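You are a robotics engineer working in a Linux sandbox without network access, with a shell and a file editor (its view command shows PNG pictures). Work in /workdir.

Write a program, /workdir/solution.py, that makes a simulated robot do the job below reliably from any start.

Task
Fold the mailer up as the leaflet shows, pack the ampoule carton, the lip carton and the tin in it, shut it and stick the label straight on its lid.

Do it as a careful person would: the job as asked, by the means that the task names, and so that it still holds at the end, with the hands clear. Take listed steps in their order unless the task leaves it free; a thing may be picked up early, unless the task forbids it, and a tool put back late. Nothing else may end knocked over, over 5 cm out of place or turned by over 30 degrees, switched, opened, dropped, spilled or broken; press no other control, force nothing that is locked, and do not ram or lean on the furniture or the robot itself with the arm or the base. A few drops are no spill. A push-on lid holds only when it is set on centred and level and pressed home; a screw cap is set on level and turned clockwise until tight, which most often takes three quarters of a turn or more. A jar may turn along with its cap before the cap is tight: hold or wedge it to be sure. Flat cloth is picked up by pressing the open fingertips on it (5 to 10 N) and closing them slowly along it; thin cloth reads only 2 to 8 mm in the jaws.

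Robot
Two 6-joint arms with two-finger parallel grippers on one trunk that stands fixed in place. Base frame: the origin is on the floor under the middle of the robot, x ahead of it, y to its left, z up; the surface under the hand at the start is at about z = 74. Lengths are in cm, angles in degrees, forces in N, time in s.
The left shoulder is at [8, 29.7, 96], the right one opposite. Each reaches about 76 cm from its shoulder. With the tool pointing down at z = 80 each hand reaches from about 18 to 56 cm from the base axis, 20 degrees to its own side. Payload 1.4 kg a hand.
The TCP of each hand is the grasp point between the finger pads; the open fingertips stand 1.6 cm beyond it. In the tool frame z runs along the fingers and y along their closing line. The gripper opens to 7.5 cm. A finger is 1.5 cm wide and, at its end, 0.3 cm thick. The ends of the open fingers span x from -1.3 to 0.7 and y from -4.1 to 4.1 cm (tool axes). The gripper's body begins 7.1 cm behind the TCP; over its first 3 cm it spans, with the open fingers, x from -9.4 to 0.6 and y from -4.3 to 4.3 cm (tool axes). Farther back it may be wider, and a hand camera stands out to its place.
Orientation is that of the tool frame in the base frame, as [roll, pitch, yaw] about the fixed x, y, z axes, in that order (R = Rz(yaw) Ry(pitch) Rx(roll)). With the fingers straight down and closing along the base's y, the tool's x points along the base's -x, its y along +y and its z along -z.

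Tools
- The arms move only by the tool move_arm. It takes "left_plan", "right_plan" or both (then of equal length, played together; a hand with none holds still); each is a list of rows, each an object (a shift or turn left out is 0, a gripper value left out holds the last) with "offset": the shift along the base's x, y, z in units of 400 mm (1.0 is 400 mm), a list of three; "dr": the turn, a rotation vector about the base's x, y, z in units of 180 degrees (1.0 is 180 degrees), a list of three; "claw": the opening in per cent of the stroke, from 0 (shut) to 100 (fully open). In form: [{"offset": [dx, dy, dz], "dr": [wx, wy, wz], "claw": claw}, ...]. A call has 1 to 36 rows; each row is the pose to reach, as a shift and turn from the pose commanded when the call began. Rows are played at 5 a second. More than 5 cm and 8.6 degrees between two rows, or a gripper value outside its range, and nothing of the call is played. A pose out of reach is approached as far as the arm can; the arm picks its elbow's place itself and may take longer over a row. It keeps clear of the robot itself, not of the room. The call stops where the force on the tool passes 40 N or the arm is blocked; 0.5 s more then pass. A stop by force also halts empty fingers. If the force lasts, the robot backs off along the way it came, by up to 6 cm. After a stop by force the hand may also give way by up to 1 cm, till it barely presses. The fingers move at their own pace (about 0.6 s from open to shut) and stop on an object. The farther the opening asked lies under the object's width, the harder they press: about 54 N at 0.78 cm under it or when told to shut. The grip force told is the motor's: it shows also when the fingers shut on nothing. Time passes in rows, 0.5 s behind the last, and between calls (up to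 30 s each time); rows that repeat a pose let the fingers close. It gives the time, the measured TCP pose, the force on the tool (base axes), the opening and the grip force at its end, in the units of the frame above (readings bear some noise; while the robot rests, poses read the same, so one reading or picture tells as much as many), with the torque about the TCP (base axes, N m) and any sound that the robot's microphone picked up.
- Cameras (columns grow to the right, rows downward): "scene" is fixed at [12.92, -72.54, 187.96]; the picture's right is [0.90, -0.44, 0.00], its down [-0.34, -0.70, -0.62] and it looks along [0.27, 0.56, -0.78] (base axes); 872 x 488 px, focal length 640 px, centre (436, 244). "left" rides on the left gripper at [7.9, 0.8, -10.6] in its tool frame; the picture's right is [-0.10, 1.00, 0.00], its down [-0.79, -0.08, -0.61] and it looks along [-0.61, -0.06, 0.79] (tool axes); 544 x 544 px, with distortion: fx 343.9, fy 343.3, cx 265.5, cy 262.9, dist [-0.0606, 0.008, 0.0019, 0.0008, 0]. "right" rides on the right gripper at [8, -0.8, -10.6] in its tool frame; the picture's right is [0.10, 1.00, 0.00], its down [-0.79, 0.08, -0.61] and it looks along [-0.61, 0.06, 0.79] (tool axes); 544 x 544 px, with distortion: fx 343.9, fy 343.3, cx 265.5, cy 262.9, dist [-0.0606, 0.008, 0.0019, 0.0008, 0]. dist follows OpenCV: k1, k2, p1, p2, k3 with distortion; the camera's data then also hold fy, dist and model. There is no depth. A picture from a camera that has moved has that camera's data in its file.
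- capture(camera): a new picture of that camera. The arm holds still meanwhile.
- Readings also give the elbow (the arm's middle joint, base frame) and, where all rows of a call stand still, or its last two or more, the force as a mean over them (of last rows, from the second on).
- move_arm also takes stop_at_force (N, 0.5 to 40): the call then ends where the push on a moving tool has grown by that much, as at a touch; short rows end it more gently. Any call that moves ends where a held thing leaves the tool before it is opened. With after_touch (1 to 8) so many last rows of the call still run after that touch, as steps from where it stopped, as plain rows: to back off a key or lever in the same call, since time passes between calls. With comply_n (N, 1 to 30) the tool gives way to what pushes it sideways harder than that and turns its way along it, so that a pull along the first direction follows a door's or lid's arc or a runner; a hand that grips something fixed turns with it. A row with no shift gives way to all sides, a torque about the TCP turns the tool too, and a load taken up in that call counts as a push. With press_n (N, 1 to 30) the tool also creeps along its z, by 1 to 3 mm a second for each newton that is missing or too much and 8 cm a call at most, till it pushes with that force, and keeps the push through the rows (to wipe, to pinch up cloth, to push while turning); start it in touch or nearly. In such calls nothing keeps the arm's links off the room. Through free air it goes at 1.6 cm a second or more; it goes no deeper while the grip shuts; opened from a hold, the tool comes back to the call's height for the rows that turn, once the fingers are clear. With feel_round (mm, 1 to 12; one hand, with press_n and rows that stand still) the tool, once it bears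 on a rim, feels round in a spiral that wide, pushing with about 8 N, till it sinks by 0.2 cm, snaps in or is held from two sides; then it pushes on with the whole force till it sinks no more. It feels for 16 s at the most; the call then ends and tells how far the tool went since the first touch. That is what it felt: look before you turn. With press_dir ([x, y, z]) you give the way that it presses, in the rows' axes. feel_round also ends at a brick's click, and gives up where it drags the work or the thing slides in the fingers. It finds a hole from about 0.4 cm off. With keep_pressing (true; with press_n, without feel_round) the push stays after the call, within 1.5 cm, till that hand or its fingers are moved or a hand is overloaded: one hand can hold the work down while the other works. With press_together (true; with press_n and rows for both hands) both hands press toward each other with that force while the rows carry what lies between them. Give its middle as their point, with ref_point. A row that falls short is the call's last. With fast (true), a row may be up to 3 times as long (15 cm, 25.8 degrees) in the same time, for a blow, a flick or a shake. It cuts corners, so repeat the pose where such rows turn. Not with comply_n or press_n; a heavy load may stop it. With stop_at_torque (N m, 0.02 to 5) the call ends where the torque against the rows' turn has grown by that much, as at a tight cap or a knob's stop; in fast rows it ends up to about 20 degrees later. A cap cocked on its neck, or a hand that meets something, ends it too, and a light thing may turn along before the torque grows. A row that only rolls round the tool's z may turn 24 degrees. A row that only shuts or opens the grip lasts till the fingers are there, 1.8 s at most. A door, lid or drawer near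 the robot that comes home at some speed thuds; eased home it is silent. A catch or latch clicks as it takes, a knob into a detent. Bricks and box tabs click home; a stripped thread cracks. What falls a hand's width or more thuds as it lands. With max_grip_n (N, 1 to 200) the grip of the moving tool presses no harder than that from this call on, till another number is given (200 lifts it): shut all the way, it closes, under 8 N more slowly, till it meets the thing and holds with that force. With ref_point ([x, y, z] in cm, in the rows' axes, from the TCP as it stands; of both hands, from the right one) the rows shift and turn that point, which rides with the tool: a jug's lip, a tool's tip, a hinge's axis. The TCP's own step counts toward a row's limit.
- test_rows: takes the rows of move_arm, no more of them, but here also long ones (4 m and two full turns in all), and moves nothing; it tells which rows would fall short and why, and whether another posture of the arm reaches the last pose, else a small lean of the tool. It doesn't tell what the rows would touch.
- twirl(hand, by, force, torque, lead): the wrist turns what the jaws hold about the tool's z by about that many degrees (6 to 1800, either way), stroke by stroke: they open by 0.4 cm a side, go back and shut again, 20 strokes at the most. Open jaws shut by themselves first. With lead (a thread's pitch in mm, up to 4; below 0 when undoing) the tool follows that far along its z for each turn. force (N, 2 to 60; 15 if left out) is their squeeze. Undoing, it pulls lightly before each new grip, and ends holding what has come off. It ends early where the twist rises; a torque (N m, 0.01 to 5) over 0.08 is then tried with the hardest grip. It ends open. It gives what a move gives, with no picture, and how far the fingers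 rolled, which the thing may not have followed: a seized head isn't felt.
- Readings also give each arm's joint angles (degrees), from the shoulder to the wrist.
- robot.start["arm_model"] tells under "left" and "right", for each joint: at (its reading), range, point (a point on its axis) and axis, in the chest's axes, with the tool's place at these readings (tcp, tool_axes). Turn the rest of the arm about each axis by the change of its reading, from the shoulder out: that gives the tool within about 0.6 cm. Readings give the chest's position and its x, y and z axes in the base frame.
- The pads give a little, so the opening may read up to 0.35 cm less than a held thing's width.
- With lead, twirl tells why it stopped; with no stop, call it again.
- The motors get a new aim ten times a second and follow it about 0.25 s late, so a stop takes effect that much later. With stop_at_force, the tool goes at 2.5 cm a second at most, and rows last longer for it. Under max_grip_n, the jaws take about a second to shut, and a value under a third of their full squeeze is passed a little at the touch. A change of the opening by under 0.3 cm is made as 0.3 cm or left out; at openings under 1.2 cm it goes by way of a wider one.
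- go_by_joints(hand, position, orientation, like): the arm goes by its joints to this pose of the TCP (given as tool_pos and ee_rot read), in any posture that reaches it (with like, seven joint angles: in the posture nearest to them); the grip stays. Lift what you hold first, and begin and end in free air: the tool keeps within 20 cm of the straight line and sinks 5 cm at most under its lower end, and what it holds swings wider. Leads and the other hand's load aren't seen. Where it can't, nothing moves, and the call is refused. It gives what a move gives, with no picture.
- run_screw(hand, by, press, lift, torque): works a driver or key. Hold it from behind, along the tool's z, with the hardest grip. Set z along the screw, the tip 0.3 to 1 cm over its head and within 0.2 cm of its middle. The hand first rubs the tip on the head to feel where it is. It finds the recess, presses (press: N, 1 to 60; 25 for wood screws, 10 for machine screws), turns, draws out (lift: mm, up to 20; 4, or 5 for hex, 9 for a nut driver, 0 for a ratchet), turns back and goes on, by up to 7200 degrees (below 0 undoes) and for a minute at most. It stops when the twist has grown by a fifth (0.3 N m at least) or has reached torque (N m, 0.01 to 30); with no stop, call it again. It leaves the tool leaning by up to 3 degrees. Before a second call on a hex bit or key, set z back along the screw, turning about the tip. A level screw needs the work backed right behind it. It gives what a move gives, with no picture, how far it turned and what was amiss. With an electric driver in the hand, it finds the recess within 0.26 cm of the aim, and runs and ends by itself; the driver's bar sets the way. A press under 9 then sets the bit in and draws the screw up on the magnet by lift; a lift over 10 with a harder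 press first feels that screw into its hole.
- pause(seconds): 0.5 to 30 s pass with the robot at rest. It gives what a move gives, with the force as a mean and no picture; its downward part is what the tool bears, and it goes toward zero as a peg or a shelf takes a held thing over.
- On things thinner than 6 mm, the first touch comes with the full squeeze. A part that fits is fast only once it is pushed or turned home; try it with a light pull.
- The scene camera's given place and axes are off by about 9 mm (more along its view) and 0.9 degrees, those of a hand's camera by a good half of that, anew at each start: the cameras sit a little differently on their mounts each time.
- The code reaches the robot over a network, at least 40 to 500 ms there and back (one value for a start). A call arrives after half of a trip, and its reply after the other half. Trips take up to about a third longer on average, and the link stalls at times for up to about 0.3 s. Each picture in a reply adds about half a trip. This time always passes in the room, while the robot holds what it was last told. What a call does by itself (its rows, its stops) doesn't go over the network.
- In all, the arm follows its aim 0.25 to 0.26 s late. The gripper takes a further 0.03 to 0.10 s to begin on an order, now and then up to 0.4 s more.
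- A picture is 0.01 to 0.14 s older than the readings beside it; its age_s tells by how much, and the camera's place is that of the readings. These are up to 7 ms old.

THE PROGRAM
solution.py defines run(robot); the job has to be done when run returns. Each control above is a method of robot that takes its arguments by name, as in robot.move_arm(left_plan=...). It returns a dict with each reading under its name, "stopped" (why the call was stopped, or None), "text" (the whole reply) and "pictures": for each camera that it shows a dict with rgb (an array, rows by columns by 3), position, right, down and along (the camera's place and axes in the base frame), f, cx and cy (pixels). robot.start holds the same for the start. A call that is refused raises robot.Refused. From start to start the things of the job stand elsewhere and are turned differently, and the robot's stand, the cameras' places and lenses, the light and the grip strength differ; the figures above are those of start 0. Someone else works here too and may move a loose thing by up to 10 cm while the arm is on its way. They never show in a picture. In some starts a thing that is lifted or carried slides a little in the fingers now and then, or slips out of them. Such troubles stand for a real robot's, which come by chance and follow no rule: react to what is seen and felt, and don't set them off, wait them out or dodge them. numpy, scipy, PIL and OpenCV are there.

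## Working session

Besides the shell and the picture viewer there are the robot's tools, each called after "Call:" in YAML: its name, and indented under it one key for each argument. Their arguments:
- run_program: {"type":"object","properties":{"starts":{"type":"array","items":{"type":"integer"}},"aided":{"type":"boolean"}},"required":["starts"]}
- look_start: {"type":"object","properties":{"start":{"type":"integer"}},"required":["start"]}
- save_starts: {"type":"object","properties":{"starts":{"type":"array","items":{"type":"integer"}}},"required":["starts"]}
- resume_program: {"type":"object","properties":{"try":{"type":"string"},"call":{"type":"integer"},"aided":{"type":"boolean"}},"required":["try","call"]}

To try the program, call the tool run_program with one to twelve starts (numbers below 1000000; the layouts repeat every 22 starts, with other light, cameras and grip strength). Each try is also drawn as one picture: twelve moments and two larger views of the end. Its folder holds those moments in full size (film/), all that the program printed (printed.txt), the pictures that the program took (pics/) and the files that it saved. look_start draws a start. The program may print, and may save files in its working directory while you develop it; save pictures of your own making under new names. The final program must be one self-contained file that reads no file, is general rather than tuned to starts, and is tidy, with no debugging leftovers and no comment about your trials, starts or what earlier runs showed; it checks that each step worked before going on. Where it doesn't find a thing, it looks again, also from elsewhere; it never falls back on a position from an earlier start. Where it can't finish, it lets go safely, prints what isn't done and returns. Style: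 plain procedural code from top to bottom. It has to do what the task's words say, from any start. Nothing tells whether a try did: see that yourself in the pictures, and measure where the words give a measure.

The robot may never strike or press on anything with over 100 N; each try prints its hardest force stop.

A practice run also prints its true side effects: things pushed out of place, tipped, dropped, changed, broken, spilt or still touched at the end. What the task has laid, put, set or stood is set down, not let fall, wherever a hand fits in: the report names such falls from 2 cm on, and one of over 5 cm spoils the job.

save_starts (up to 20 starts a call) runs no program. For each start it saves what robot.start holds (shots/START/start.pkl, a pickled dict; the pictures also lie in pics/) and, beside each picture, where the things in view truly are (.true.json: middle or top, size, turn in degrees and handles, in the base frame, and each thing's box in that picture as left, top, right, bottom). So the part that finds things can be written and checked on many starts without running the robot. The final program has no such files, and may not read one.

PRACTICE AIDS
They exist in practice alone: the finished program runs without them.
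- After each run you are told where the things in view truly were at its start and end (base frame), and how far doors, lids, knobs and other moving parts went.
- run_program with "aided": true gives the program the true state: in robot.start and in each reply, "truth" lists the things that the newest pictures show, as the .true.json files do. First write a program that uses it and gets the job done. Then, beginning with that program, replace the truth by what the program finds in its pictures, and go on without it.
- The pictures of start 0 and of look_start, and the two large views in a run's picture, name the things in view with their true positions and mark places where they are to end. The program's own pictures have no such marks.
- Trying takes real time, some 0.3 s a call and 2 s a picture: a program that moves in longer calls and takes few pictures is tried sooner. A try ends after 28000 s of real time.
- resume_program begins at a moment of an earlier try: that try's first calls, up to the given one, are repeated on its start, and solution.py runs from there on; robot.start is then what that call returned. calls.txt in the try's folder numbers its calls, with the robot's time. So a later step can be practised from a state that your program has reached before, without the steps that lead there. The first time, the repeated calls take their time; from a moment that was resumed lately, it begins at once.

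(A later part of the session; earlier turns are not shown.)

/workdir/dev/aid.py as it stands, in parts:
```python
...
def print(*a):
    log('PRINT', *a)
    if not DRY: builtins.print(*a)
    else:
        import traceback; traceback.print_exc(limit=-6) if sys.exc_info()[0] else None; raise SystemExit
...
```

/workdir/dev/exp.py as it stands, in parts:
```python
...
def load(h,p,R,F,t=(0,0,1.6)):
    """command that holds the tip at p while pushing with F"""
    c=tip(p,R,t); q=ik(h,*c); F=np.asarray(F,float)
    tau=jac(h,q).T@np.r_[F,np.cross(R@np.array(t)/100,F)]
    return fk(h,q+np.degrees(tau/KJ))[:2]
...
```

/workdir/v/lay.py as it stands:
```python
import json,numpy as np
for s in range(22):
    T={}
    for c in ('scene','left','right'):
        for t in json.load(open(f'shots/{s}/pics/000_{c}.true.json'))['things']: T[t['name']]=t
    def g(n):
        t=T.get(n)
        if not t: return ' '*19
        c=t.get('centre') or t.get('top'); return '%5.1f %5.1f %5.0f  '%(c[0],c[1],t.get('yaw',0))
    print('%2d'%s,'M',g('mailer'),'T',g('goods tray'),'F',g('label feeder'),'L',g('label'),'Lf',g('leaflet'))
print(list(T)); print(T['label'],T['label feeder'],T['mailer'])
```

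```bash
cd /workdir && sed -n 110,260p runs/071_start0*/log.txt | grep -v lead_round | cut -c1-170
```

```text
#92 hold_front_wall l tip 3.5 -5.9 4.7 err -0.0 0.0 0.2 F -0 0 2 g2.97 | 36.5,-1.2,-89 t0 fw:85 lfe:-39 rfe:-20
#93 pinch l tip 3.5 -5.8 4.7 err -0.0 0.1 0.2 F 0 -0 2 g0.26 | 36.7,-1.2,-89 t0 fw:86 lfe:-39 rfe:-20
#94 hold_front_wall l tip 3.7 -5.9 4.6 err 0.2 0.0 0.1 F -1 1 15 g0.26 | 36.7,-1.1,-89 t0 fw:86 lfe:-39 rfe:-20
#95 cap r 36.7,-1.1,-89 t0 fw:86 lfe:-39 rfe:-20
   fit r ok sh 0.62 st 0.01 n463 cam 0.0 0.1 M 36.5 -1.3 -89 (d -0.2 -0.2 0.0)
#96 pinch_fold r tip 12.3 -12.2 2.5 err 0.1 -0.2 -0.1 F 0 1 3 g5.83 | 36.7,-1.1,-89 t0 fw:86 lfe:-39 rfe:-20
#107 pinch_fold r tip 8.0 -4.5 2.3 err 0.4 0.1 -0.3 F 4 -2 0 g2.66 | 36.7,-1.1,-89 t0 fw:85 lfe:-39 rfe:141
#108 pinch_fold r tip 7.9 -5.0 2.4 err 0.3 0.6 -0.2 F -1 4 -0 g0.57 | 36.8,-1.1,-88 t0 fw:86 lfe:-39 rfe:172
#109 fold_front_ear r tip 14.5 -4.4 8.4 err 0.1 0.1 0.1 F -0 -1 -3 g4.6 | 36.8,-1.1,-88 t0 fw:86 lfe:-39 rfe:93
#110 cap r 36.8,-1.1,-88 t0 fw:86 lfe:-39 rfe:93
   fit r ok sh 0.57 st 0.01 n768 cam 0.0 0.0 M 36.9 -1.3 -89 (d 0.1 -0.2 -0.5) rfe:95/93
#111 release l tip 3.1 -6.0 4.7 err -0.1 0.1 0.2 F 1 -1 -2 g0.26 | 36.8,-1.1,-88 t0 fw:86 lfe:-39 rfe:93
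#112 release l tip 2.8 -5.8 5.0 err -0.4 0.4 0.5 F 1 -0 -2 g2.97 | 36.8,-1.1,-88 t0 fw:85 lfe:-39 rfe:93
#113 release l tip 3.0 -5.8 12.0 err -0.2 0.3 0.5 F 0 -0 -3 g2.97 | 36.8,-1.1,-88 t0 fw:85 lfe:-39 rfe:93
== 113_fold_front_ear_left t=172.3
#115 true_up l tip 14.1 -12.2 8.7 err -0.1 0.2 0.4 F -1 -0 2 g5.76 | 36.8,-1.1,-88 t0 fw:85 lfe:-39 rfe:93
#117 cap r 36.8,-1.1,-88 t0 fw:85 lfe:-39 rfe:93
   fit r ok sh 0.66 st 0.00 n540 cam 0.0 0.0 M 36.8 -1.0 -89 (d 0.0 0.1 -0.6)
#118 hold_front_wall r tip 3.6 -5.9 4.1 err 0.1 -0.0 -0.4 F 1 0 1 g2.99 | 36.8,-1.1,-88 t0 fw:85 lfe:-39 rfe:93
#119 pinch r tip 3.6 -5.8 4.1 err 0.1 0.1 -0.4 F 0 0 2 g0.22 | 36.6,-1.1,-88 t0 fw:86 lfe:-39 rfe:93
#120 hold_front_wall r tip 3.9 -6.1 3.9 err 0.4 -0.2 -0.6 F -0 2 15 g0.22 | 36.6,-1.1,-88 t0 fw:86 lfe:-39 rfe:93
#121 cap l 36.6,-1.1,-88 t0 fw:86 lfe:-39 rfe:93
   fit l ok sh 0.75 st 0.01 n445 cam 0.0 0.1 M 36.5 -1.2 -89 (d -0.1 -0.1 -0.7)
#122 pinch_fold l tip 11.3 -12.9 2.4 err 0.1 -0.4 -0.2 F 2 1 4 g5.76 | 36.6,-1.1,-88 t0 fw:86 lfe:-37 rfe:93
#133 pinch_fold l tip 8.1 -4.8 2.2 err 0.4 -0.1 -0.4 F 3 -6 1 g2.66 | 36.6,-1.1,-88 t0 fw:85 lfe:139 rfe:93
#134 pinch_fold l tip 7.9 -5.4 2.4 err 0.3 0.2 -0.2 F -1 2 0 g0.55 | 36.7,-1.2,-89 t0 fw:86 lfe:172 rfe:93
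#135 fold_front_ear l tip 14.4 -4.8 8.4 err 0.1 -0.3 0.1 F -2 -1 -2 g4.6 | 36.7,-1.2,-89 t0 fw:86 lfe:92 rfe:93
#136 cap l 36.7,-1.2,-89 t0 fw:86 lfe:92 rfe:93
   fit l ok sh 0.59 st 0.01 n753 cam 0.0 0.1 M 36.7 -1.3 -89 (d -0.0 -0.1 -0.2) lfe:95/92
#137 release r tip 3.2 -5.5 4.5 err 0.0 0.2 0.0 F 0 1 -5 g0.22 | 36.8,-1.0,-88 t1 fw:85 lfe:92 rfe:93
#138 release r tip 3.1 -5.4 4.7 err -0.1 0.3 0.2 F -1 1 -3 g3.04 | 36.7,-1.0,-88 t0 fw:84 lfe:92 rfe:93
#139 release r tip 3.2 -5.7 11.7 err -0.1 -0.0 0.2 F 1 -2 -3 g3.04 | 36.7,-1.0,-88 t0 fw:84 lfe:92 rfe:93
== 139_lift_side_flap_left t=205.4
#142 cap r 36.7,-1.0,-88 t0 fw:84 lfe:92 rfe:93
   fit r ok sh 0.57 st 0.01 n1162 cam 0.0 0.1 M 37.0 -1.0 -89 (d 0.3 0.0 -1.1)
#143 hold_down r tip 3.0 -0.1 2.2 err 0.0 -0.1 -0.1 F 1 1 2 g0.0 | 36.7,-1.0,-88 t0 fw:84 lfe:92 rfe:93
#144 hold_down r tip 3.6 -0.3 0.0 err 0.6 -0.3 -0.4 F -1 -3 27 g0.0 | 36.7,-1.0,-88 t0 fw:84 lfe:92 rfe:93
#145 crease l tip 26.0 -0.4 2.8 err 0.1 -0.4 -0.2 F 0 1 3 g0.0 | 36.7,-1.0,-88 t0 fw:84 lfe:92 rfe:93
#146 cap l 36.7,-1.0,-88 t0 fw:84 lfe:92 rfe:93
   fit l ok sh 0.65 st 0.01 n663 cam 0.1 0.1 M 36.9 -0.9 -89 (d 0.2 0.1 -0.8)
#147 pry l tip 26.1 -0.5 -0.0 err 0.2 -0.5 0.0 F -1 -1 11 g0.0 | 36.7,-1.0,-88 t0 fw:84 lfe:92 rfe:93
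#148 pry l tip 24.0 -0.1 0.2 err -0.6 -0.1 0.2 F 6 -2 0 g0.0 | 36.8,-1.0,-88 t0 fw:84 lfe:92 rfe:93
floor -0.01 edge -0.62
#149 pry l tip 19.6 0.2 5.4 err -2.1 0.2 0.0 F 2 0 -2 g0.0 | 36.8,-1.0,-88 t0 fw:84 lfe:92 rfe:93
#150 pry l tip 25.9 -0.4 2.8 err -0.0 -0.4 -0.2 F 1 1 2 g0.0 | 36.8,-1.0,-88 t0 fw:84 lfe:92 rfe:93
#151 cap l 36.8,-1.0,-88 t0 fw:84 lfe:92 rfe:93
   fit l ok sh 0.69 st 0.02 n571 cam 0.1 0.1 M 36.7 -1.1 -89 (d -0.1 -0.1 -1.0) liw:-1/-0
#152 pry l tip 25.9 -0.5 0.0 err 0.0 -0.5 0.1 F 0 1 12 g0.0 | 36.8,-1.0,-88 t0 fw:84 lfe:92 rfe:93
#153 pry l tip 24.1 -0.3 0.1 err -0.5 -0.3 0.0 F 7 -2 -0 g0.0 | 36.8,-1.1,-88 t0 fw:84 lfe:92 rfe:93
floor 0.03 edge -0.49
#154 pry l tip 21.7 -0.3 5.4 err -0.1 -0.3 0.1 F 5 -1 0 g0.0 | 36.8,-1.1,-88 t0 fw:84 lfe:92 liw:31 lwT:20 rfe:93
#155 pry l tip 26.2 -0.5 2.6 err 0.3 -0.5 -0.4 F 2 1 1 g0.0 | 36.8,-1.1,-88 t0 fw:84 lfe:92 liw:10 lwT:4 rfe:93
#156 cap l 36.8,-1.1,-88 t0 fw:84 lfe:92 liw:10 lwT:4 rfe:93
   fit l ok sh 0.67 st 0.02 n620 cam 0.0 0.0 M 36.7 -1.2 -89 (d -0.1 -0.1 -1.0) liw:13/10
#157 crease l tip 26.3 -0.3 4.4 err 0.0 -0.3 -0.2 F -5 -6 2 g0.0 | 36.8,-1.1,-88 t0 fw:84 lfe:92 liw:10 lwT:4 rfe:93
#158 crease l tip 18.8 -0.2 4.7 err 0.4 -0.2 -0.4 F 3 4 -3 g0.0 | 36.8,-1.1,-88 t0 fw:84 lfe:92 liw:24 low:18 lwT:16 rfe:93
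#159 crease l tip 24.9 -0.2 6.6 err 0.2 -0.2 -0.2 F -2 -2 2 g0.0 | 36.8,-1.1,-88 t0 fw:84 lfe:92 liw:11 low:2 lwT:5 rfe:93
#160 cap l 36.8,-1.1,-88 t0 fw:84 lfe:92 liw:11 low:2 lwT:5 rfe:93
   fit l ok sh 0.63 st 0.01 n720 cam 0.0 0.2 M 36.8 -1.3 -89 (d 0.0 -0.2 -0.7) low:1/2 lwT:14/5 liw:2/11
== 161_fold_back_ear_left t=244.4
#164 cap r 36.8,-1.1,-88 t0 fw:84 lfe:92 liw:11 low:2 lwT:5 rfe:93
   fit r ok sh 0.59 st 0.01 n998 cam 0.1 0.1 M 37.1 -1.1 -89 (d 0.3 0.0 -1.1)
#165 hold_down r tip 3.2 3.9 2.2 err 0.2 -0.1 -0.1 F -2 1 2 g0.0 | 36.8,-1.1,-88 t0 fw:84 lfe:92 liw:11 low:2 lwT:5 rfe:93
#166 hold_down r tip 3.7 3.3 -0.2 err 0.7 -0.7 -0.6 F -1 -1 26 g0.0 | 36.8,-1.1,-88 t0 fw:84 lfe:92 liw:11 low:2 lwT:5 rfe:93
#167 crease l tip 16.6 8.2 2.8 err -0.1 -0.3 -0.2 F -1 1 2 g0.0 | 36.8,-1.1,-88 t0 fw:84 liw:11 low:2 lwT:5 rfe:93
#168 cap l 36.8,-1.1,-88 t0 fw:84 liw:11 low:2 lwT:5 rfe:93
   fit l ok sh 0.54 st 0.01 n900 cam 0.0 0.1 M 37.1 -1.2 -89 (d 0.3 -0.1 -1.0)
#169 pry l tip 16.6 8.1 0.1 err -0.1 -0.4 0.1 F 0 0 10 g0.0 | 36.8,-1.1,-88 t0 fw:84 liw:11 low:2 lwT:5 rfe:93
#170 pry l tip 14.8 8.2 0.1 err -0.6 -0.3 0.1 F 6 -1 3 g0.0 | 36.8,-1.1,-89 t0 fw:84 liw:11 low:2 lwT:5 rfe:93
floor 0.06 edge -0.65
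#171 pry l tip 13.1 8.1 4.1 err 0.1 -0.4 -0.0 F 5 -0 0 g0.0 | 36.8,-1.1,-89 t0 fw:84 lbe:47 liw:11 low:2 lwT:5 rfe:93
#172 pry l tip 16.9 8.2 2.8 err 0.2 -0.3 -0.2 F 3 -8 1 g0.0 | 36.8,-1.1,-89 t0 fw:84 lbe:19 liw:11 low:2 lwT:5 rfe:93
#173 cap l 36.8,-1.1,-89 t0 fw:84 lbe:19 liw:11 low:2 lwT:5 rfe:93
   fit l ok sh 0.58 st 0.01 n792 cam 0.0 0.0 M 36.9 -1.5 -89 (d 0.1 -0.4 -0.2) lbe:18/19
#174 crease l tip 17.3 8.2 3.5 err 0.1 -0.3 -0.3 F -0 0 2 g0.0 | 36.8,-1.1,-89 t0 fw:84 lbe:19 liw:11 low:2 lwT:5 rfe:93
#175 crease l tip 6.8 8.2 0.7 err 0.2 -0.3 -0.2 F 2 -2 7 g0.0 | 36.8,-1.1,-89 t0 fw:84 lbe:172 lfe:92 low:2 lwT:5 rfe:93
#176 crease l tip 14.7 8.2 8.0 err -0.0 -0.3 0.0 F -1 -2 -2 g0.0 | 36.8,-1.1,-89 t0 fw:84 lbe:96 lfe:92 liw:11 low:2 lwT:5 rfe:93
#177 cap l 36.8,-1.1,-89 t0 fw:84 lbe:96 lfe:92 liw:11 low:2 lwT:5 rfe:93
   fit l ok sh 0.52 st 0.01 n881 cam 0.0 0.0 M 37.1 -1.4 -89 (d 0.3 -0.3 -0.0) lbe:98/96
== 178_fold_back_ear_right t=275.4
#181 cap l 36.8,-1.1,-89 t0 fw:84 lbe:96 lfe:92 low:2
   fit l ok sh 0.59 st 0.01 n1059 cam 0.1 0.1 M 37.0 -1.7 -89 (d 0.2 -0.6 -0.1)
#182 hold_down l tip 3.1 3.5 2.0 err 0.1 -0.5 -0.4 F 1 -2 2 g0.0 | 36.8,-1.1,-89 t0 fw:84 lbe:96 lfe:92 low:2 lwT:5
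#183 hold_down l tip 3.7 3.2 -0.1 err 0.7 -0.8 -0.6 F 1 -0 28 g0.0 | 36.8,-1.1,-89 t0 fw:84 lbe:96 lfe:92 low:2 lwT:5
#184 crease r tip 16.9 8.6 2.9 err 0.2 0.1 -0.1 F -0 1 2 g0.0 | 36.8,-1.1,-89 t0 fw:84 lbe:96 lfe:92 low:2
#185 cap r 36.8,-1.1,-89 t0 fw:84 lbe:96 lfe:92 low:2
   fit r ok sh 0.58 st 0.01 n810 cam 0.1 0.1 M 37.1 -1.5 -89 (d 0.3 -0.4 0.0)
#186 pry r tip 16.9 8.4 -0.0 err 0.2 -0.1 0.0 F -0 -1 10 g0.0 | 36.8,-1.1,-89 t0 fw:84 lbe:96 lfe:92 low:2
#187 pry r tip 14.7 8.3 0.2 err -0.7 -0.2 0.2 F 7 -1 2 g0.0 | 36.8,-1.1,-89 t0 fw:84 lbe:96 lfe:92 low:2
floor -0.01 edge -0.68
#188 pry r tip 12.9 8.3 4.3 err -0.1 -0.2 0.2 F 5 -0 -1 g0.0 | 36.8,-1.1,-89 t0 fw:84 lbe:96 lfe:92 low:2 rbe:50 rfe:93
#189 pry r tip 16.8 8.4 2.9 err 0.1 -0.1 -0.1 F 2 -4 1 g0.0 | 36.8,-1.1,-89 t0 fw:84 lbe:96 lfe:92 low:2 rbe:21
#190 cap r 36.8,-1.1,-89 t0 fw:84 lbe:96 lfe:92 low:2 rbe:21
   fit r ok sh 0.62 st 0.01 n693 cam 0.0 0.0 M 37.1 -1.2 -89 (d 0.3 -0.1 0.2) rbe:19/21
#191 crease r tip 17.3 8.5 3.9 err 0.0 0.0 0.1 F -0 7 -2 g0.0 | 36.8,-1.1,-89 t0 fw:84 lbe:96 lfe:92 low:2 rbe:21
#192 crease r tip 7.1 8.3 0.7 err 0.5 -0.2 -0.2 F 3 0 10 g0.0 | 36.8,-1.1,-89 t0 fw:84 lbe:96 lfe:92 low:2 rbe:172 rfe:93
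#193 crease r tip 14.7 8.6 7.9 err 0.1 0.1 -0.1 F -0 -0 -2 g0.0 | 36.8,-1.1,-89 t0 fw:84 lbe:96 lfe:92 low:2 rbe:96
#194 cap r 36.8,-1.1,-89 t0 fw:84 lbe:96 lfe:92 low:2 rbe:96
   fit r ok sh 0.54 st 0.01 n867 cam 0.0 0.0 M 37.3 -1.2 -89 (d 0.5 -0.1 0.1) rbe:99/96
== 195_roll_left_side t=307.6
#198 cap l 36.8,-1.1,-89 t0 fw:84 lbe:96 lfe:92 low:2 rbe:96 rfe:93
   fit l ok sh 0.53 st 0.01 n1092 cam 0.1 0.1 M 37.0 -1.5 -89 (d 0.2 -0.4 -0.1)
#199 hold_down l tip 5.1 -1.4 2.0 err 0.1 -0.4 -0.3 F 2 -0 2 g0.0 | 36.8,-1.1,-89 t0 fw:84 lbe:96 lfe:92 low:2 lwT:5 rbe:96 rfe:93
#200 hold_down l tip 5.1 -1.5 0.5 err 0.1 -0.5 0.1 F 2 -1 12 g0.0 | 36.8,-1.1,-89 t0 fw:84 lbe:96 lfe:92 low:2 lwT:5 rbe:96 rfe:93
#201 raise_back_wall r tip 10.0 9.2 8.4 err -0.2 0.1 -0.3 F -2 5 -0 g4.05 | 36.8,-1.1,-89 t0 fw:84 lbe:96 lfe:92 low:2 lwT:5 rbe:96 rfe:93
#202 cap r 36.8,-1.1,-89 t0 fw:84 lbe:96 lfe:92 low:2 lwT:5 rbe:96 rfe:93
   fit r ok sh 0.64 st 0.00 n591 cam 0.1 0.1 M 37.2 -1.4 -89 (d 0.4 -0.3 0.0) bw:-1/0
#203 raise_back_wall r tip 10.3 10.6 1.6 err 0.1 0.0 -0.1 F 2 -5 1 g4.05 | 36.8,-1.1,-89 t0 fw:84 lbe:96 lfe:92 low:2 lwT:5 rbe:96
#204 pinch r tip 10.1 10.6 1.6 err -0.1 -0.1 -0.1 F 0 -1 0 g0.22 | 36.8,-1.2,-89 t0 fw:84 lbe:96 lfe:92 low:2 lwT:5 rbe:89
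#205 raise_back_wall r tip 9.9 6.3 5.2 err -0.3 -0.1 -0.1 F -1 1 6 g0.22 | 36.7,-1.2,-89 t0 bw:64 fw:84 lbe:96 lfe:92 low:2 rbe:88 rfe:93
#206 raise_back_wall r tip 10.2 9.1 3.9 err 0.0 -0.1 -0.1 F 2 -5 1 g0.22 | 36.7,-1.3,-90 t0 bw:30 fw:84 lbe:96 lfe:92 low:2 lwT:5 rbe:89 rfe:93
#207 raise_back_wall r tip 10.1 9.1 3.9 err -0.1 -0.1 -0.1 F -1 1 -0 g4.03 | 36.7,-1.3,-90 t0 bw:25 fw:84 lbe:96 lfe:92 low:2 lwT:5 rbe:89 rfe:93
#208 raise_back_wall r tip 10.1 5.7 10.1 err -0.1 0.1 0.1 F -2 3 -1 g4.03 | 36.7,-1.3,-90 t0 bw:25 fw:84 lbe:96 lfe:92 low:2 lwT:5 rbe:89 rfe:93
#209 raise_back_wall r tip 10.3 7.3 10.2 err 0.1 -0.1 -0.3 F 2 -6 -0 g4.03 | 36.7,-1.3,-90 t0 bw:25 fw:84 lbe:96 lfe:92 low:2 lwT:5 rbe:89 rfe:93
#210 cap r 36.7,-1.3,-90 t0 bw:25 fw:84 lbe:96 lfe:92 low:2 lwT:5 rbe:89 rfe:93
   fit r ok sh 0.47 st 0.02 n653 cam 0.1 0.1 M 37.1 -1.5 -89 (d 0.4 -0.2 0.6) bw:23/25
#211 raise_back_wall r tip 10.4 8.9 3.4 err 0.2 -0.1 -0.1 F 2 -6 0 g4.03 | 36.7,-1.3,-90 t0 bw:25 fw:84 lbe:96 lfe:92 low:2 lwT:5 rbe:89
#212 pinch r tip 10.2 8.9 3.4 err -0.0 -0.1 -0.1 F -1 -3 1 g0.22 | 36.7,-1.3,-90 t0 bw:25 fw:84 lbe:96 lfe:92 low:2 lwT:5 rbe:89
#213 raise_back_wall r tip 9.9 4.2 4.7 err -0.3 -0.0 -0.0 F -0 1 4 g0.22 | 36.7,-1.3,-90 t0 bw:88 fw:84 lbe:96 lfe:92 low:2 rbe:88 rfe:93
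#215 roll_left_side r tip 10.0 3.8 4.4 err -0.2 -0.3 -0.3 F 1 1 7 g0.22 | 36.7,-1.3,-90 t0 fw:84 lbe:96 lfe:92 rbe:88 rfe:93
#217 true_up l tip 26.7 -1.2 7.0 err -0.1 -0.5 -0.4 F 1 2 -2 g0.0 | 36.7,-1.3,-90 t0 bw:88 liw:10 lwT:5 rbe:88 rfe:93
#218 cap l 36.7,-1.3,-90 t0 bw:88 fw:84 liw:10 lwT:5 rbe:88
   fit l ok sh 0.53 st 0.01 n909 cam 0.1 0.1 M 37.1 -1.3 -90 (d 0.4 -0.0 0.4) bw:89/88 lfe:76/92 lbe:101/96
#219 roll_side l tip 22.4 -0.5 1.2 err 0.1 0.2 0.2 F 4 2 -2 g0.0 | 36.7,-1.4,-90 t0 bw:88 liw:14 low:4 lwT:8 rbe:88
#220 roll_side l tip 9.2 0.6 3.1 err -0.4 0.6 1.1 F -2 2 2 g1.67 | 36.7,-1.6,-90 t0 lbe:91 lfe:90 liw:89 low:89 lwT:80 rbe:88
#221 roll_side l tip 9.5 3.3 3.0 err -0.2 0.0 1.0 F 2 -4 10 g1.54 | 38.0,-1.2,-97 t0 lbe:90 lfe:90 liw:102 low:90 lwT:71 rbe:82
#222 roll_side l tip 9.8 2.8 1.6 err 0.1 -0.5 0.2 F 2 0 24 g1.56 | 38.0,-1.2,-97 t0 bw:89 lbe:92 lfe:91 liw:104 low:90 lwT:70 rbe:82
#223 roll_side l tip 10.0 2.9 1.7 err 0.0 -0.4 0.3 F 2 -0 21 g1.1 | 38.0,-1.2,-97 t0 bw:89 lbe:91 lfe:91 liw:110 low:90 lwT:69 rbe:82
   TEXT  ["left hand out of reach, approached as far as the arm can: row 10 (row 10: the arm would meet the robot's body; short by 0.5 cm and 1.0 degrees)"] [0.7, 2.6, 26
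#224 roll_side l tip 10.1 2.5 1.2 err 0.4 -0.8 -0.2 F 3 1 27 g1.52 | 37.9,-1.2,-97 t0 bw:89 lbe:90 lfe:90 liw:105 low:90 lwT:70 rbe:83
PRINT Trying again, as a hand was stopped on its way.
```

```bash
cd /workdir && for s in 2 20; do echo "--- $s"; grep -n -E "roll_side|click|roll_left_side|roll_right_side|take_side" runs/071_start$s/log.txt | cut -c1-200 | head -40; done; grep -n "def roll_side" -A32 old/src_ctx10a/4*.py | cut -c1-200 | head -60
```

```text
--- 2
375:== 285_roll_left_side t=416.2
395:#305 roll_left_side r tip 10.0 3.9 4.5 err -0.2 -0.3 -0.2 F -2 3 8 g0.22 | 37.6,-6.2,-89 t0 bw:88 fw:85 lbe:96 lfe:92 rbe:89 rfe:92
398:#308 roll_side l tip 22.2 -1.0 0.6 err -0.1 -0.3 -0.4 F 3 1 4 g0.0 | 37.6,-6.2,-89 t0 bw:88 liw:24 lwT:7 rbe:89 rfe:92
399:#309 roll_side l tip 9.2 0.3 2.7 err -0.5 0.3 0.7 F 0 0 4 g1.51 | 37.5,-6.6,-89 t0 lbe:93 lfe:91 liw:98 low:90 lwT:73 rbe:91 rfe:92
401:#311 roll_side l tip 9.7 3.1 1.8 err 0.0 -0.2 -0.2 F 4 -1 3 g1.51 | 37.7,-6.5,-90 t0 lbe:90 lfe:90 liw:104 low:90 lwT:75 rbe:90 rfe:92
402:   TEXT  ['heard: click, click'] [0.2, 0.6, 22.2] [-5.0, -1.6, 18.5]
403:#312 roll_side l tip 9.7 2.4 1.0 err 0.0 -0.9 -0.4 F 1 0 22 g1.53 | 37.7,-6.5,-90 t0 lbe:90 lfe:90 liw:89 low:90 lwT:90 rbe:90 rfe:92
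404:#313 roll_side l tip 9.8 2.4 1.0 err -0.2 -0.9 -0.4 F -1 1 20 g0.88 | 37.7,-6.5,-90 t0 lbe:90 lfe:90 liw:89 low:90 lwT:91 rbe:90 rfe:92
405:#314 roll_side l tip 9.5 2.9 1.5 err -0.5 -0.4 -0.0 F 1 0 6 g0.88 | 37.7,-6.5,-90 t0 lbe:90 lfe:90 liw:89 low:90 lwT:91 rbe:90 rfe:92
406:#315 roll_left_side r tip 10.0 3.9 4.8 err -0.0 -0.0 0.1 F 1 -2 -4 g0.22 | 37.7,-6.5,-89 t0 lbe:90 lfe:90 liw:89 low:90 lwT:91 rbe:90 rfe:92
407:#316 roll_left_side r tip 9.8 3.7 4.6 err -0.1 -0.2 -0.1 F -0 0 -2 g3.02 | 37.7,-6.5,-89 t0 lbe:90 lfe:90 liw:89 low:90 lwT:91 rbe:90 rfe:92
408:#317 roll_left_side r tip 10.1 -2.1 14.6 err 0.1 -0.7 -0.8 F 1 1 -3 g3.02 | 37.7,-6.5,-89 t0 bw:87 fw:88 lbe:90 lfe:90 liw:89 low:90 lwT:91 rfe:92
459:#363 take_side_wall l tip 10.1 -0.9 2.8 err 0.1 -0.4 0.0 F 1 0 2 g3.38 | 38.1,-6.4,-89 t0 bw:87 fw:88 lbe:90 lfe:90 liw:89 low:90 lwT:90
461:#365 take_side_wall l tip 10.1 -1.1 2.7 err 0.1 -0.6 -0.1 F 1 -1 10 g0.86 | 38.1,-6.4,-89 t0 bw:87 fw:88 lbe:90 lfe:90 liw:90 low:90 lwT:90
505:== 402_roll_right_side t=638.7
541:== 433_roll_right_side t=698.9
--- 20
242:== 193_roll_left_side t=383.8
262:#213 roll_left_side r tip 9.9 3.8 4.5 err -0.3 -0.3 -0.2 F 1 2 13 g0.19 | 37.0,0.3,-93 t0 bw:88 fw:85 lbe:97 lfe:94 rbe:87 rfe:93
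265:#216 roll_side l tip 22.5 -0.7 1.0 err 0.1 0.0 -0.0 F 2 2 -3 g0.0 | 36.9,0.2,-93 t0 bw:88 liw:13 low:4 lwT:9 rbe:88 rfe:93
266:#217 roll_side l tip 9.2 0.5 2.8 err -0.5 0.5 0.8 F -3 2 2 g1.68 | 37.0,0.1,-93 t0 lbe:91 lfe:91 liw:93 low:90 lwT:76 rbe:88 rfe:93
268:#219 roll_side l tip 9.5 3.0 2.0 err -0.2 -0.3 -0.0 F 2 -3 6 g1.44 | 37.9,0.3,-98 t0 lbe:90 lfe:90 liw:106 low:90 lwT:70 rbe:84 rfe:93
269:#220 roll_side l tip 9.6 2.1 0.8 err -0.1 -1.2 -0.6 F 2 -1 26 g1.46 | 37.9,0.3,-98 t0 lbe:90 lfe:90 liw:106 low:90 lwT:70 rbe:84 rfe:93
270:#221 roll_side l tip 9.9 2.4 1.1 err -0.1 -0.9 -0.3 F -0 -0 22 g0.94 | 37.9,0.3,-98 t0 lbe:90 lfe:90 liw:106 low:90 lwT:74 rbe:84 rfe:93
271:   TEXT  ["left hand out of reach, approached as far as the arm can: row 10 (row 10: the arm would meet the robot's body; short by 2.1 cm and 4.0 degrees)", 'heard: click, click'] [1.5, -1.8, 24.9
272:#222 roll_side l tip 9.9 2.1 0.5 err 0.2 -1.2 -0.9 F -2 2 25 g1.54 | 37.9,0.3,-98 t0 lbe:90 lfe:90 liw:89 low:90 lwT:91 rbe:84 rfe:93
old/src_ctx10a/45_walls.py:56:def roll_side(hand):
old/src_ctx10a/45_walls.py-57-    parts = [f'{hand} {name}' for name in ('outer wall', 'wall top', 'inner wall', 'front ear', 'back ear')]
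old/src_ctx10a/45_walls.py-58-    S.unsure = ['back wall', *parts]
old/src_ctx10a/45_walls.py-59-    chosen = choose(hand, lambda forward: joined(roll_ways(hand, forward)), obstacles(without=parts), standing(OTHER[hand]),
old/src_ctx10a/45_walls.py-60-                    forward=(28, 24, 20, 15))
old/src_ctx10a/45_walls.py-61-    travel(hand, roll_ways(hand, **chosen).enter[0])
old/src_ctx10a/45_walls.py-62-    look(hand, {name: (S.folds[name],) for name in ('back wall', *parts[3:])})
old/src_ctx10a/45_walls.py-63-    ways = roll_ways(hand, **chosen)
old/src_ctx10a/45_walls.py-64-    stroke(hand, ways.enter, cm=1.8)
old/src_ctx10a/45_walls.py-65-    stroke(hand, ways.carry + ways.roll)
old/src_ctx10a/45_walls.py-66-    seat_tabs(hand, tool(0, chosen['forward']))
old/src_ctx10a/45_walls.py-67-    S.folds.update(zip(parts, (90, 84, 96, 92, 92)))
old/src_ctx10a/45_walls.py-68-    S.latched.append(hand)
old/src_ctx10a/45_walls.py-69-
old/src_ctx10a/45_walls.py-70-
old/src_ctx10a/45_walls.py-71-def seat_tabs(hand, R):
old/src_ctx10a/45_walls.py-72-    """A firm pinch brings the tabs over the floor's slots; a light one slides down the wall and draws them in."""
old/src_ctx10a/45_walls.py-73-    def way(z, gap, down=0):
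old/src_ctx10a/45_walls.py-74-        return at(hand, (FLOOR_U + 0.1 - max(gap, 0.9) / 2, 0, z), R, gap, (0, 0, -down))
old/src_ctx10a/45_walls.py-75-    clicks = S.clicks
old/src_ctx10a/45_walls.py-76-    for squeeze in (9, 7, 12, 9):
old/src_ctx10a/45_walls.py-77-        stroke(hand, [way(1.4, 3.4), way(1.4, 3.4, 3), way(1.4, 0, 5)], cm=0.8, settle=2)
old/src_ctx10a/45_walls.py-78-        stroke(hand, [way(1.3, 1.5), way(3.3, 1.5)])
old/src_ctx10a/45_walls.py-79-        grip(hand, 0, force=squeeze, wait=1)
old/src_ctx10a/45_walls.py-80-        for down in range(11, 32, 3):
old/src_ctx10a/45_walls.py-81-            stroke(hand, [way(3.3, 0, down)])
old/src_ctx10a/45_walls.py-82-            if S.clicks >= clicks + 2 or tip_on_mailer(hand)[2] < 1.7:
old/src_ctx10a/45_walls.py-83-                break
old/src_ctx10a/45_walls.py-84-        stroke(hand, [way(tip_on_mailer(hand)[2] + 0.3, 0, 9)], max_grip_n=200)
old/src_ctx10a/45_walls.py-85-        if S.clicks > clicks:
old/src_ctx10a/45_walls.py-86-            return
old/src_ctx10a/45_walls.py-87-    raise Failed(f'the tabs of the {hand} wall did not click home')
old/src_ctx10a/45_walls.py-88-
```

```bash
cd /workdir && grep -h -o "[a-z]* hand out of reach[^]]*" runs/*/log.txt 2>/dev/null | sed -E 's/[0-9.]+/N/g' | sort | uniq -c | sort -rn | head -20; grep -h "TEXT" runs/*/log.txt | grep -v "out of reach" | sed -E 's/[-0-9.]+/N/g; s/\[N, N, N\]//g' | sort | uniq -c | sort -rn | head -20 | cut -c1-260
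```

```text
     63 left hand out of reach, approached as far as the arm can: row N (row N: the arm would meet the robot's body; short by N cm and N degrees)"
     20 right hand out of reach, approached as far as the arm can: row N (row N: the arm would meet the other arm; short by N cm and N degrees)'
     17 right hand out of reach, approached as far as the arm can: row N (row N: the arm would meet the robot's body; short by N cm and N degrees)"
     14 left hand out of reach, approached as far as the arm can: row N (row N: the arm would meet the other arm; short by N cm and N degrees)'
      1 left hand out of reach, approached as far as the arm can: row N (row N: the arm would meet the robot's body; short by N cm and N degrees)", 'heard: click, click'
      1 left hand out of reach, approached as far as the arm can: row N (row N: the arm would meet the other arm; short by N cm and N degrees)', 'stops so far: N, the hardest at N N'
      1 left hand out of reach, approached as far as the arm can: row N (row N: the arm would meet the other arm; short by N cm and N degrees)
      1 left hand out of reach, approached as far as the arm can: row N (row N: the arm can't take that pose from this posture; short by N cm and N degree"
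     23    TEXT ['stops so far: N, the hardest at N N']
     17    TEXT stopped in row N (right hand): the force on the tool passed its limit at N N (the readings are from after the stop); the commanded pose is now the measured one []  
      7    TEXT  ['heard: click, click']  
      5    TEXT stopped in row N (left hand): the force on the tool passed its limit at N N (the readings are from after the stop); the commanded pose is now the measured one []  
      5    TEXT stopped in row N (left hand): the arm was blocked (hand on something outside); the commanded pose is now the measured one []  
      4    TEXT stopped in row N (left hand): the force on the tool passed its limit at N N (the readings are from after the stop); the commanded pose is now the measured one ['stopped in row N (left hand): the force on the tool passed its limit at N N (the re
      3    TEXT stopped in row N (right hand): the force on the tool passed its limit at N []  
      3    TEXT stopped in row N (left hand): the held thing left the tool; the commanded pose is now the measured one []  
      3    TEXT stopped in row N (left hand): the force on the tool passed its limit at N  []  
      2    TEXT stopped in row N (left hand): the held thing left the tool; the commanded p []  
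      2    TEXT stopped in row N (left hand): the held thing left the tool; the commanded  []  
      1    TEXT stopped in row N (right hand): the arm was blocked; the commanded pose is n []  
      1    TEXT stopped in row N (right hand): the arm was blocked (hand on something outs []  
      1    TEXT stopped in row N (left hand): the held thing left the tool; the commanded pose is now the measured one ['stopped in row N (left hand): the held thing left the tool; the commanded pose is now the measured one']
      1    TEXT stopped in row N (left hand): the force on the tool passed its limit at N  ['heard: click, click']  
      1    TEXT stopped in row N (left hand): the arm was blocked (hand on something outside); the commanded pose is now the measured one ['stopped in row N (left hand): the arm was blocked (hand on something outside); the commanded pose is now the measured on
      1    TEXT ['stops so far: N, the hardest at N N', 'stopped in row N (right hand): the force on the tool passed its limit at N N (the readings are from after the stop); the commanded pose is now the measured one']
```

```bash
cd /workdir && cat dev/lay.py; for s in 6 10 11; do echo "--- $s"; grep -n -E "^==|PRINT|choose|TRAVEL|BAD|FAILED" runs/071_start$s/log.txt | cut -c1-230 | head -32; done
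```

```text
def run(robot):
    set_up(robot)
    try:
        survey()
        _drag = drag
        def spy(target):
            log('drag', S.mailer, '->', target, 'room %.1f' % room_at(placed(target, BLANK_OUTLINE)).min()); _drag(target)
        globals()['drag'] = spy
        log('edge', S.edge, 'goal', work_pose(S.edge + 15.3))
        lay_straight(S.edge + 15.3)
    except Failed as e: log('FAILED', e)
--- 6
26:== survey t=33.8
27:== 020_fold_front_wall t=33.8
60:  choose hold_down l {'place': (7.5, 4.7), 'lean': 48, 'forward': -10, 'turn': (0, 45)} cost 9.4 margin 14 q3 36 strain 16 room 1.4 (1.4s) 
80:   fit r BAD sh 0.24 st 0.06 n312 cam 0.0 0.0 M 42.4 -18.6 -83 (d -0.8 -0.3 -5.9) fw:51/26 lfe:-37/1 rfe:0/0
81:PRINT Trying again, as the mailer is not as expected.
110:   fit l BAD sh 0.47 st 0.25 n453 cam 0.1 0.3 M 44.1 -18.0 -77 (d 1.0 0.3 0.2) fw:29/26 lfe:2/1 rfe:1/0
113:== 081_fold_front_wall t=149.5
114:  choose hold_down l {'place': (7.5, 4.7), 'lean': 40, 'forward': -10, 'turn': (0, 45)} cost 4.4 margin 20 q3 42 strain 16 room 1.6 (2.0s) 
120:PRINT Trying again, as a hand was stopped on its way.
148:   fit l BAD sh 0.45 st 0.24 n470 cam 0.1 0.3 M 44.1 -18.0 -77 (d 1.0 0.4 0.2) fw:29/26 lfe:2/1 rfe:1/0
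151:== 110_fold_front_wall t=219.4
152:  choose fold_front_wall r {'u': -1.5, 'lean': 28, 'forward': 18} cost 7.5 margin 17 q3 136 strain 11 room 0.2 (0.0s) cloud 0.2 ball 39 row 4/24 at [ -2. -12.   2.] table 5.0 beam 5.4
153:  choose hold_down l {'place': (7.5, 4.7), 'lean': 40, 'forward': -10, 'turn': (0, 45)} cost 4.2 margin 21 q3 43 strain 16 room 1.6 (1.8s) 
159:PRINT Trying again, as a hand was stopped on its way.
185:   fit l BAD sh 0.37 st 0.24 n527 cam 0.1 0.3 M 43.9 -18.1 -77 (d 0.8 0.3 0.2) fw:29/26 lfe:1/1 rfe:1/0
190:== 139_fold_front_wall t=288.7
191:  choose hold_down l {'place': (7.5, 4.7), 'lean': 40, 'forward': -10, 'turn': (0, 45)} cost 4.2 margin 21 q3 43 strain 16 room 1.5 (1.6s) 
202:PRINT Trying again, as a hand was stopped on its way.
232:   fit l BAD sh 0.49 st 0.21 n470 cam 0.1 0.3 M 45.4 -17.5 -76 (d 0.8 0.4 -0.3) fw:88/88 lfe:-39/-38 rfe:-37/-38
234:== 173_slide_box_right t=367.6
246:== 185_fold_front_ear_right t=394.3
269:   fit r BAD sh 0.09 st 0.76 n815 cam 0.0 0.0 M 36.6 -10.3 -93 (d 3.9 -2.8 -4.1) fw:87/133 rfe:94/-8
270:PRINT Trying again, as the mailer is not as expected.
303:== 233_slide_box_right t=473.3
315:== 245_fold_front_ear_right t=495.8
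338:   fit r BAD sh 0.08 st 0.77 n823 cam 0.0 0.0 M 37.4 -11.2 -96 (d 4.8 -2.9 -6.7) fw:90/133 rfe:-0/-7
339:PRINT Trying again, as the mailer is not as expected.
371:== 292_slide_box_right t=574.6
383:== 304_fold_front_ear_right t=597.8
390:   fit r BAD sh 0.03 st 0.35 n700 cam 0.0 0.0 M 36.5 -11.4 -88 (d 3.8 -0.9 4.4) fw:88/131
391:PRINT Trying again, as the mailer is not as expected.
422:== 335_slide_box_right t=656.0
--- 10
13:== survey t=16.8
14:== 012_fold_front_wall t=16.8
31:  choose drag r {'lean': -3, 'forward': 12, 'yaw': 70} cost 12.7 margin 6 q3 106 strain 11 room 0.1 (0.7s) cloud 0.1 ball 45 row 19/21 at [-7. 29.  8.] table 8.5 beam 0.4 arm 16.7
48:  choose drag r {'lean': -3, 'forward': 12, 'yaw': 70} cost 25.4 margin 10 q3 76 strain 11 room -0.3 (0.8s) cloud 0.1 ball 45 row 19/21 at [-16.  25.   8.] table 8.5 beam -0.3 arm 14.8
58:PRINT Trying again, as a hand was stopped on its way.
77:== 055_fold_front_wall t=91.8
78:  choose drag r {'lean': -3, 'forward': 5, 'yaw': 70} cost 39.4 margin 15 q3 75 strain 11 room -0.7 (1.1s) cloud -0.3 ball 45 row 20/21 at [-17.  25.   8.] table 8.5 beam 0.1 arm 13.4
93:   fit l BAD sh 0.24 st 0.37 n585 cam 0.0 0.0 M 47.6 13.8 360 (d 14.8 6.7 176.6)
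94:   fit r BAD sh 0.02 st 1.21 n257 cam 0.0 0.0 M 34.2 -16.1 330 (d 1.4 -23.2 147.4)
113:   fit l BAD sh 0.07 st 0.08 n536 cam 0.0 0.0 M 36.3 7.3 -144 (d 0.5 1.1 8.6)
114:   fit r BAD sh 0.08 st 0.35 n350 cam 0.0 0.0 M 36.8 6.5 -140 (d 1.0 0.3 12.7)
135:  choose drag r {'lean': -3, 'forward': 20, 'yaw': 70} cost 10.4 margin 2 q3 89 strain 11 room 0.4 (1.0s) cloud 0.4 ball 45 row 19/21 at [12. 26.  8.] table 7.3 beam 5.8 arm 2.8
169:  choose fold_front_wall r {'u': 2.1, 'lean': 20, 'forward': 3} cost 20.9 margin 37 q3 121 strain 10 room -0.2 (0.1s) cloud 9.6 ball 38 row 13/26 at [22.  2.  8.] table 6.7 beam 0.6
170:  choose hold_down l {'place': (3.9, 4.7), 'lean': 48, 'forward': -10, 'turn': (0, 45)} cost 18.4 margin 38 q3 77 strain 15 room -0.0 (2.5s) cloud 5.1 ball 38 row 4/8 at [-15.  -6.   5.] table 3.2 beam 16.5 arm 1.8
191:PRINT Trying again, as a hand was stopped on its way.
211:== 148_fold_front_wall t=270.5
228:  choose fold_front_wall r {'u': 6.9, 'lean': 28, 'forward': 3} cost 20.1 margin 21 q3 132 strain 13 room -0.1 (0.1s) cloud 10.4 ball 38 row 13/26 at [24.  5.  8.] table 5.0 beam 2.3
229:  choose hold_down l {'place': (-0.8999999999999999, 4.7), 'lean': 48, 'forward': -20, 'turn': (0, 45)} cost 34.0 margin 24 q3 52 strain 15 room -0.5 (2.1s) cloud 7.1 ball 38 row 4/8 at [-14.  -6.   5.] table 3.5 beam 19.8 arm
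251:== 177_slide_box_right t=340.7
265:== 191_fold_front_ear_right t=358.9
266:  choose fold_front_ear r {'lean': 12, 'forward': 0} cost 53.7 margin 41 q3 113 strain 2 room -1.1 (0.0s) cloud 12.3 ball 43 row 20/24 at [19. 10.  8.] table 11.1 beam 1.3
267:  choose hold_front_wall l {'u': 6.2, 'lean': 35} cost 26.3 margin 45 q3 122 strain 8 room -0.3 (0.0s) cloud 1.2 ball 41 row 3/6 at [-10.  -6.   7.] table 8.1 beam 9.6 arm 3.1
268:  TRAVEL right arrive room 0.3 margin 45 cloud 2.9 ball 39 row 4/5 at [12. -8.  7.] table 17.5 beam 2.7 arm 17.1
295:== 217_fold_front_ear_left t=395.3
322:== 242_lift_side_flap_left t=428.2
342:== 259_lift_side_flap_left t=459.7
355:== 271_lift_side_flap_left t=479.5
368:== 283_lift_side_flap_left t=499.3
381:== 295_lift_side_flap_left t=519.1
394:== 307_lift_side_flap_left t=539.6
407:== 319_fold_back_ear_left t=559.4
427:== 336_fold_back_ear_right t=590.3
--- 11
13:== survey t=16.6
14:== 012_fold_front_wall t=16.6
79:  choose hold_down l {'place': (3.9, 4.7), 'lean': 48, 'forward': -10, 'turn': (0, 45)} cost 25.9 margin 38 q3 68 strain 16 room -0.3 (2.4s) cloud 5.1 ball 38 row 4/8 at [-15.  -6.   5.] table 3.2 beam 18.2 arm 0.7
90:PRINT Trying again, as a hand was stopped on its way.
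111:== 079_fold_front_wall t=137.1
128:  choose hold_down l {'place': (3.9, 4.7), 'lean': 48, 'forward': -20, 'turn': (0, 45)} cost 19.6 margin 28 q3 56 strain 15 room -0.1 (2.6s) cloud 7.8 ball 38 row 4/8 at [-15.  -6.   5.] table 3.5 beam 20.4 arm 2.5
150:== 108_slide_box_right t=204.4
162:== 120_fold_front_ear_right t=219.9
163:  choose fold_front_ear r {'lean': 12, 'forward': 0} cost 3.9 margin 32 q3 122 strain 2 room 0.5 (0.0s) cloud 10.7 ball 38 row 20/24 at [24.  7.  8.] table 11.1 beam 2.1
164:  choose hold_front_wall l {'u': 6.2, 'lean': 35} cost 3.8 margin 50 q3 117 strain 11 room 0.7 (0.0s) cloud 1.2 ball 49 row 3/6 at [-10.  -6.   7.] table 8.1 beam 8.6 arm 3.3
192:== 146_fold_front_ear_right t=255.1
193:  choose fold_front_ear r {'lean': 12, 'forward': 0} cost 30.5 margin 32 q3 122 strain 2 room -0.5 (0.0s) cloud 10.7 ball 38 row 20/24 at [24.  7.  8.] table 11.1 beam 1.1
194:  choose hold_front_wall l {'u': 6.2, 'lean': 35} cost 3.5 margin 49 q3 118 strain 12 room 0.8 (0.1s) cloud 1.2 ball 49 row 3/6 at [-10.  -6.   7.] table 8.1 beam 8.3 arm 3.4
221:== 171_fold_front_ear_left t=285.8
248:== 196_lift_side_flap_left t=316.4
270:== 215_lift_side_flap_left t=350.4
284:== 228_fold_back_ear_left t=370.5
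314:== 253_fold_back_ear_right t=410.9
315:  choose crease r {'R': 2} cost 4.8 margin 58 q3 108 strain 12 room 0.5 (0.0s) cloud 0.5 ball 46 row 5/14 at [20.  9.  8.] table 6.7 beam 12.5
316:  choose crease r {'R': 5, 'leans': (25, 35)} cost 27.1 margin 56 q3 117 strain 3 room -0.4 (0.2s) cloud -0.4 ball 53 row 2/21 at [20. 10.  8.] table 6.1 beam 13.5
338:== 272_fold_back_ear_right t=444.3
339:  choose crease r {'R': 2} cost 4.3 margin 58 q3 108 strain 12 room 0.6 (0.1s) cloud 0.6 ball 46 row 5/14 at [20.  9.  8.] table 6.7 beam 12.6
340:  choose crease r {'R': 8, 'leans': (25, 35)} cost 25.0 margin 57 q3 115 strain 3 room -0.3 (0.2s) cloud -0.3 ball 45 row 1/21 at [22.  9.  8.] table 6.5 beam 14.5
356:== 287_fold_back_ear_right t=470.9
357:  choose crease r {'R': 2} cost 4.6 margin 58 q3 108 strain 12 room 0.5 (0.1s) cloud 0.5 ball 46 row 5/14 at [20.  9.  8.] table 6.7 beam 12.5
358:  choose crease r {'R': 5, 'leans': (25, 35)} cost 25.6 margin 56 q3 117 strain 3 room -0.3 (0.2s) cloud -0.3 ball 27 row 2/21 at [23.  7.  8.] table 6.1 beam 13.5
374:== 302_fold_back_ear_right t=497.6
375:  choose crease r {'R': 2} cost 4.7 margin 58 q3 108 strain 12 room 0.5 (0.0s) cloud 0.5 ball 46 row 5/14 at [20.  9.  8.] table 6.7 beam 12.5
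376:  choose crease r {'R': 5, 'leans': (25, 35)} cost 25.2 margin 56 q3 117 strain 3 room -0.3 (0.2s) cloud -0.3 ball 42 row 0/21 at [20.  9.  8.] table 6.1 beam 13.4
393:== 318_fold_back_ear_right t=525.0
394:  choose crease r {'R': 2} cost 5.0 margin 58 q3 109 strain 12 room 0.4 (0.0s) cloud 0.4 ball 46 row 5/14 at [20.  9.  8.] table 6.7 beam 12.4
395:  choose crease r {'R': 5, 'leans': (25, 35)} cost 26.0 margin 56 q3 117 strain 3 room -0.3 (0.2s) cloud -0.3 ball 42 row 0/21 at [20.  9.  8.] table 6.1 beam 13.3
```

```bash
cd /workdir && cat > /tmp/cpi.py <<'E'
import pickle,glob,sys,numpy as np
np.set_printoptions(precision=1,suppress=True)
for d in sorted(glob.glob('runs/071_start*')):
    n,st,T=pickle.load(open(d+'/cp_survey.pkl','rb'))
    tr=T.get('goods tray') or T.get('tin')
    print(d[9:],'edge',st['edge'],'label',st['places']['label'],'true',T['label']['centre'],T['label']['yaw'],'tray',tr['name'],tr['centre'],tr['yaw'], [ (k,T[k]['centre']) for k in T if 'feeder' in k or 'table' in k or 'dispens' in k])
E
python3 /tmp/cpi.py; sed -n 55,82p runs/071_start6/log.txt | cut -c1-170
```

```text
start0 edge 28.0 label [  50.2  -33.4 -111.8] true [50.7, -33.2, 81.5] -111.0 tray goods tray [52.0, 38.5, 74.6] -90.0 [('label feeder', [54.7, -34.8, 77.7])]
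start10 edge 18.0 label [ 41.6 -27.5 -80.4] true [41.8, -27.6, 81.5] -81.0 tray goods tray [42.2, 43.2, 74.6] -87.0 [('label feeder', [46.1, -27.0, 77.7])]
start11 edge 22.0 label [ 46.8 -33.5 -81.5] true [47.3, -34.1, 81.5] -83.0 tray goods tray [41.2, 38.0, 74.6] 147.0 [('label feeder', [51.5, -33.5, 77.7])]
start15 edge 17.0 label [ 39.2 -38.4 -78.5] true [41.0, -38.1, 81.5] -79.0 tray goods tray [42.0, 33.5, 74.6] -90.0 [('label feeder', [45.2, -37.3, 77.7])]
start2 edge 17.0 label [ 40.9 -43.5 -69.1] true [41.7, -43.3, 81.5] -69.0 tray goods tray [42.0, 28.5, 74.6] -90.0 [('label feeder', [45.7, -41.8, 77.7])]
start20 edge 23.0 label [ 45.6 -29.1 -94.4] true [45.9, -29.1, 81.5] -95.0 tray goods tray [47.0, 43.5, 74.6] -90.0 [('label feeder', [50.2, -29.4, 77.7])]
start6 edge 33.0 label [ 58.1 -49.2 -85.3] true [56.7, -49.5, 81.5] -88.0 tray goods tray [58.7, 17.7, 74.6] -83.0 [('label feeder', [61.0, -49.3, 77.7])]
start9 edge 19.0 label [ 43.1 -35.9 -92.7] true [42.1, -36.4, 81.5] -92.0 tray goods tray [41.6, 33.0, 74.6] -95.0 [('label feeder', [46.4, -36.6, 77.7])]
#38 drag r tip 17.0 -7.4 10.2 err 0.2 -0.1 0.1 F -1 -1 -2 g0.0 | 40.5,-17.8,-89 t0 
#39 cap l 40.5,-17.8,-89 t0 
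#40 cap r 40.5,-17.8,-89 t0 
   fit r ok sh 0.68 st 0.01 n768 cam 0.0 0.1 M 41.5 -17.6 -89 (d 1.0 0.2 0.1)
   fit l ok sh 0.71 st 0.01 n571 cam 0.0 0.1 M 41.6 -17.7 -89 (d 1.1 0.1 0.1)
  choose hold_down l {'place': (7.5, 4.7), 'lean': 48, 'forward': -10, 'turn': (0, 45)} cost 9.4 margin 14 q3 36 strain 16 room 1.4 (1.4s) 
#43 cap l 40.5,-17.8,-89 t0 
   fit l ok sh 0.64 st 0.01 n782 cam 0.1 0.0 M 41.2 -18.1 -89 (d 0.7 -0.3 -0.5)
#44 hold_down l tip 7.5 4.6 2.5 err -0.0 -0.1 -0.0 F -2 7 -1 g0.0 | 40.5,-17.8,-89 t0 
#45 hold_down l tip 7.9 4.0 0.2 err 0.4 -0.7 -0.4 F 3 -1 23 g0.0 | 40.5,-17.8,-89 t0 
#46 cap r 40.5,-17.8,-89 t0 
   fit r ok sh 0.69 st 0.01 n433 cam 0.1 0.1 M 41.7 -17.5 -89 (d 1.2 0.3 0.5)
#47 pry_front_wall r tip -5.2 -11.1 1.5 err 0.0 -0.2 -0.1 F 4 -3 3 g5.98 | 40.4,-17.8,-89 t0 
#48 pry_front_wall r tip -5.5 -11.3 -0.1 err -0.2 -0.4 -0.5 F 1 -2 7 g5.98 | 40.4,-17.8,-89 t0 
#49 pry_front_wall r tip -5.9 -9.4 -0.2 err -0.6 0.3 -0.1 F 1 -12 6 g6.04 | 40.5,-17.8,-89 t0 
floor -0.51 edge -0.29
#50 pry_front_wall r tip -6.2 -8.7 0.9 err -0.0 0.6 0.2 F -1 -2 -3 g6.04 | 40.9,-18.0,-87 t0 fw:6
#51 pry_front_wall r tip -5.7 -8.0 5.0 err 0.3 -1.9 -1.0 F 4 -13 2 g3.25 | 41.3,-18.1,-85 t3 bw:3 fw:41
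#52 pry_front_wall r tip -5.2 -11.0 9.8 err -0.0 -0.1 0.2 F 0 0 -4 g6.01 | 41.3,-18.1,-85 t0 fw:24
#53 cap r 41.3,-18.1,-85 t0 fw:24
   fit r ok sh 0.71 st 0.01 n357 cam 0.0 0.1 M 42.5 -18.0 -85 (d 1.2 0.1 -0.1) fw:26/24
#54 fold_front_wall r tip -1.4 -14.0 2.3 err 0.1 -0.2 -0.3 F 0 0 4 g0.0 | 41.3,-18.1,-85 t0 fw:24
#55 fold_front_wall r tip 0.7 -12.0 -4.3 err 2.2 -11.3 -5.4 F 1 -6 9 g0.0 | 42.9,-18.3,-78 t0 
#56 fold_front_wall r tip -1.6 -9.8 10.5 err -0.1 0.1 0.2 F -0 -0 -3 g0.0 | 43.2,-18.3,-77 t0 fw:26
#57 cap r 43.2,-18.3,-77 t0 fw:26
   fit r BAD sh 0.24 st 0.06 n312 cam 0.0 0.0 M 42.4 -18.6 -83 (d -0.8 -0.3 -5.9) fw:51/26 lfe:-37/1 rfe:0/0
PRINT Trying again, as the mailer is not as expected.
   TEXT stopped in row 4 (left hand): the arm was blocked (hand on something outside); the commanded pose is now the measured one [] [4.9, -3.3, 0.7] [0.2, 0.4, 0.2]
```

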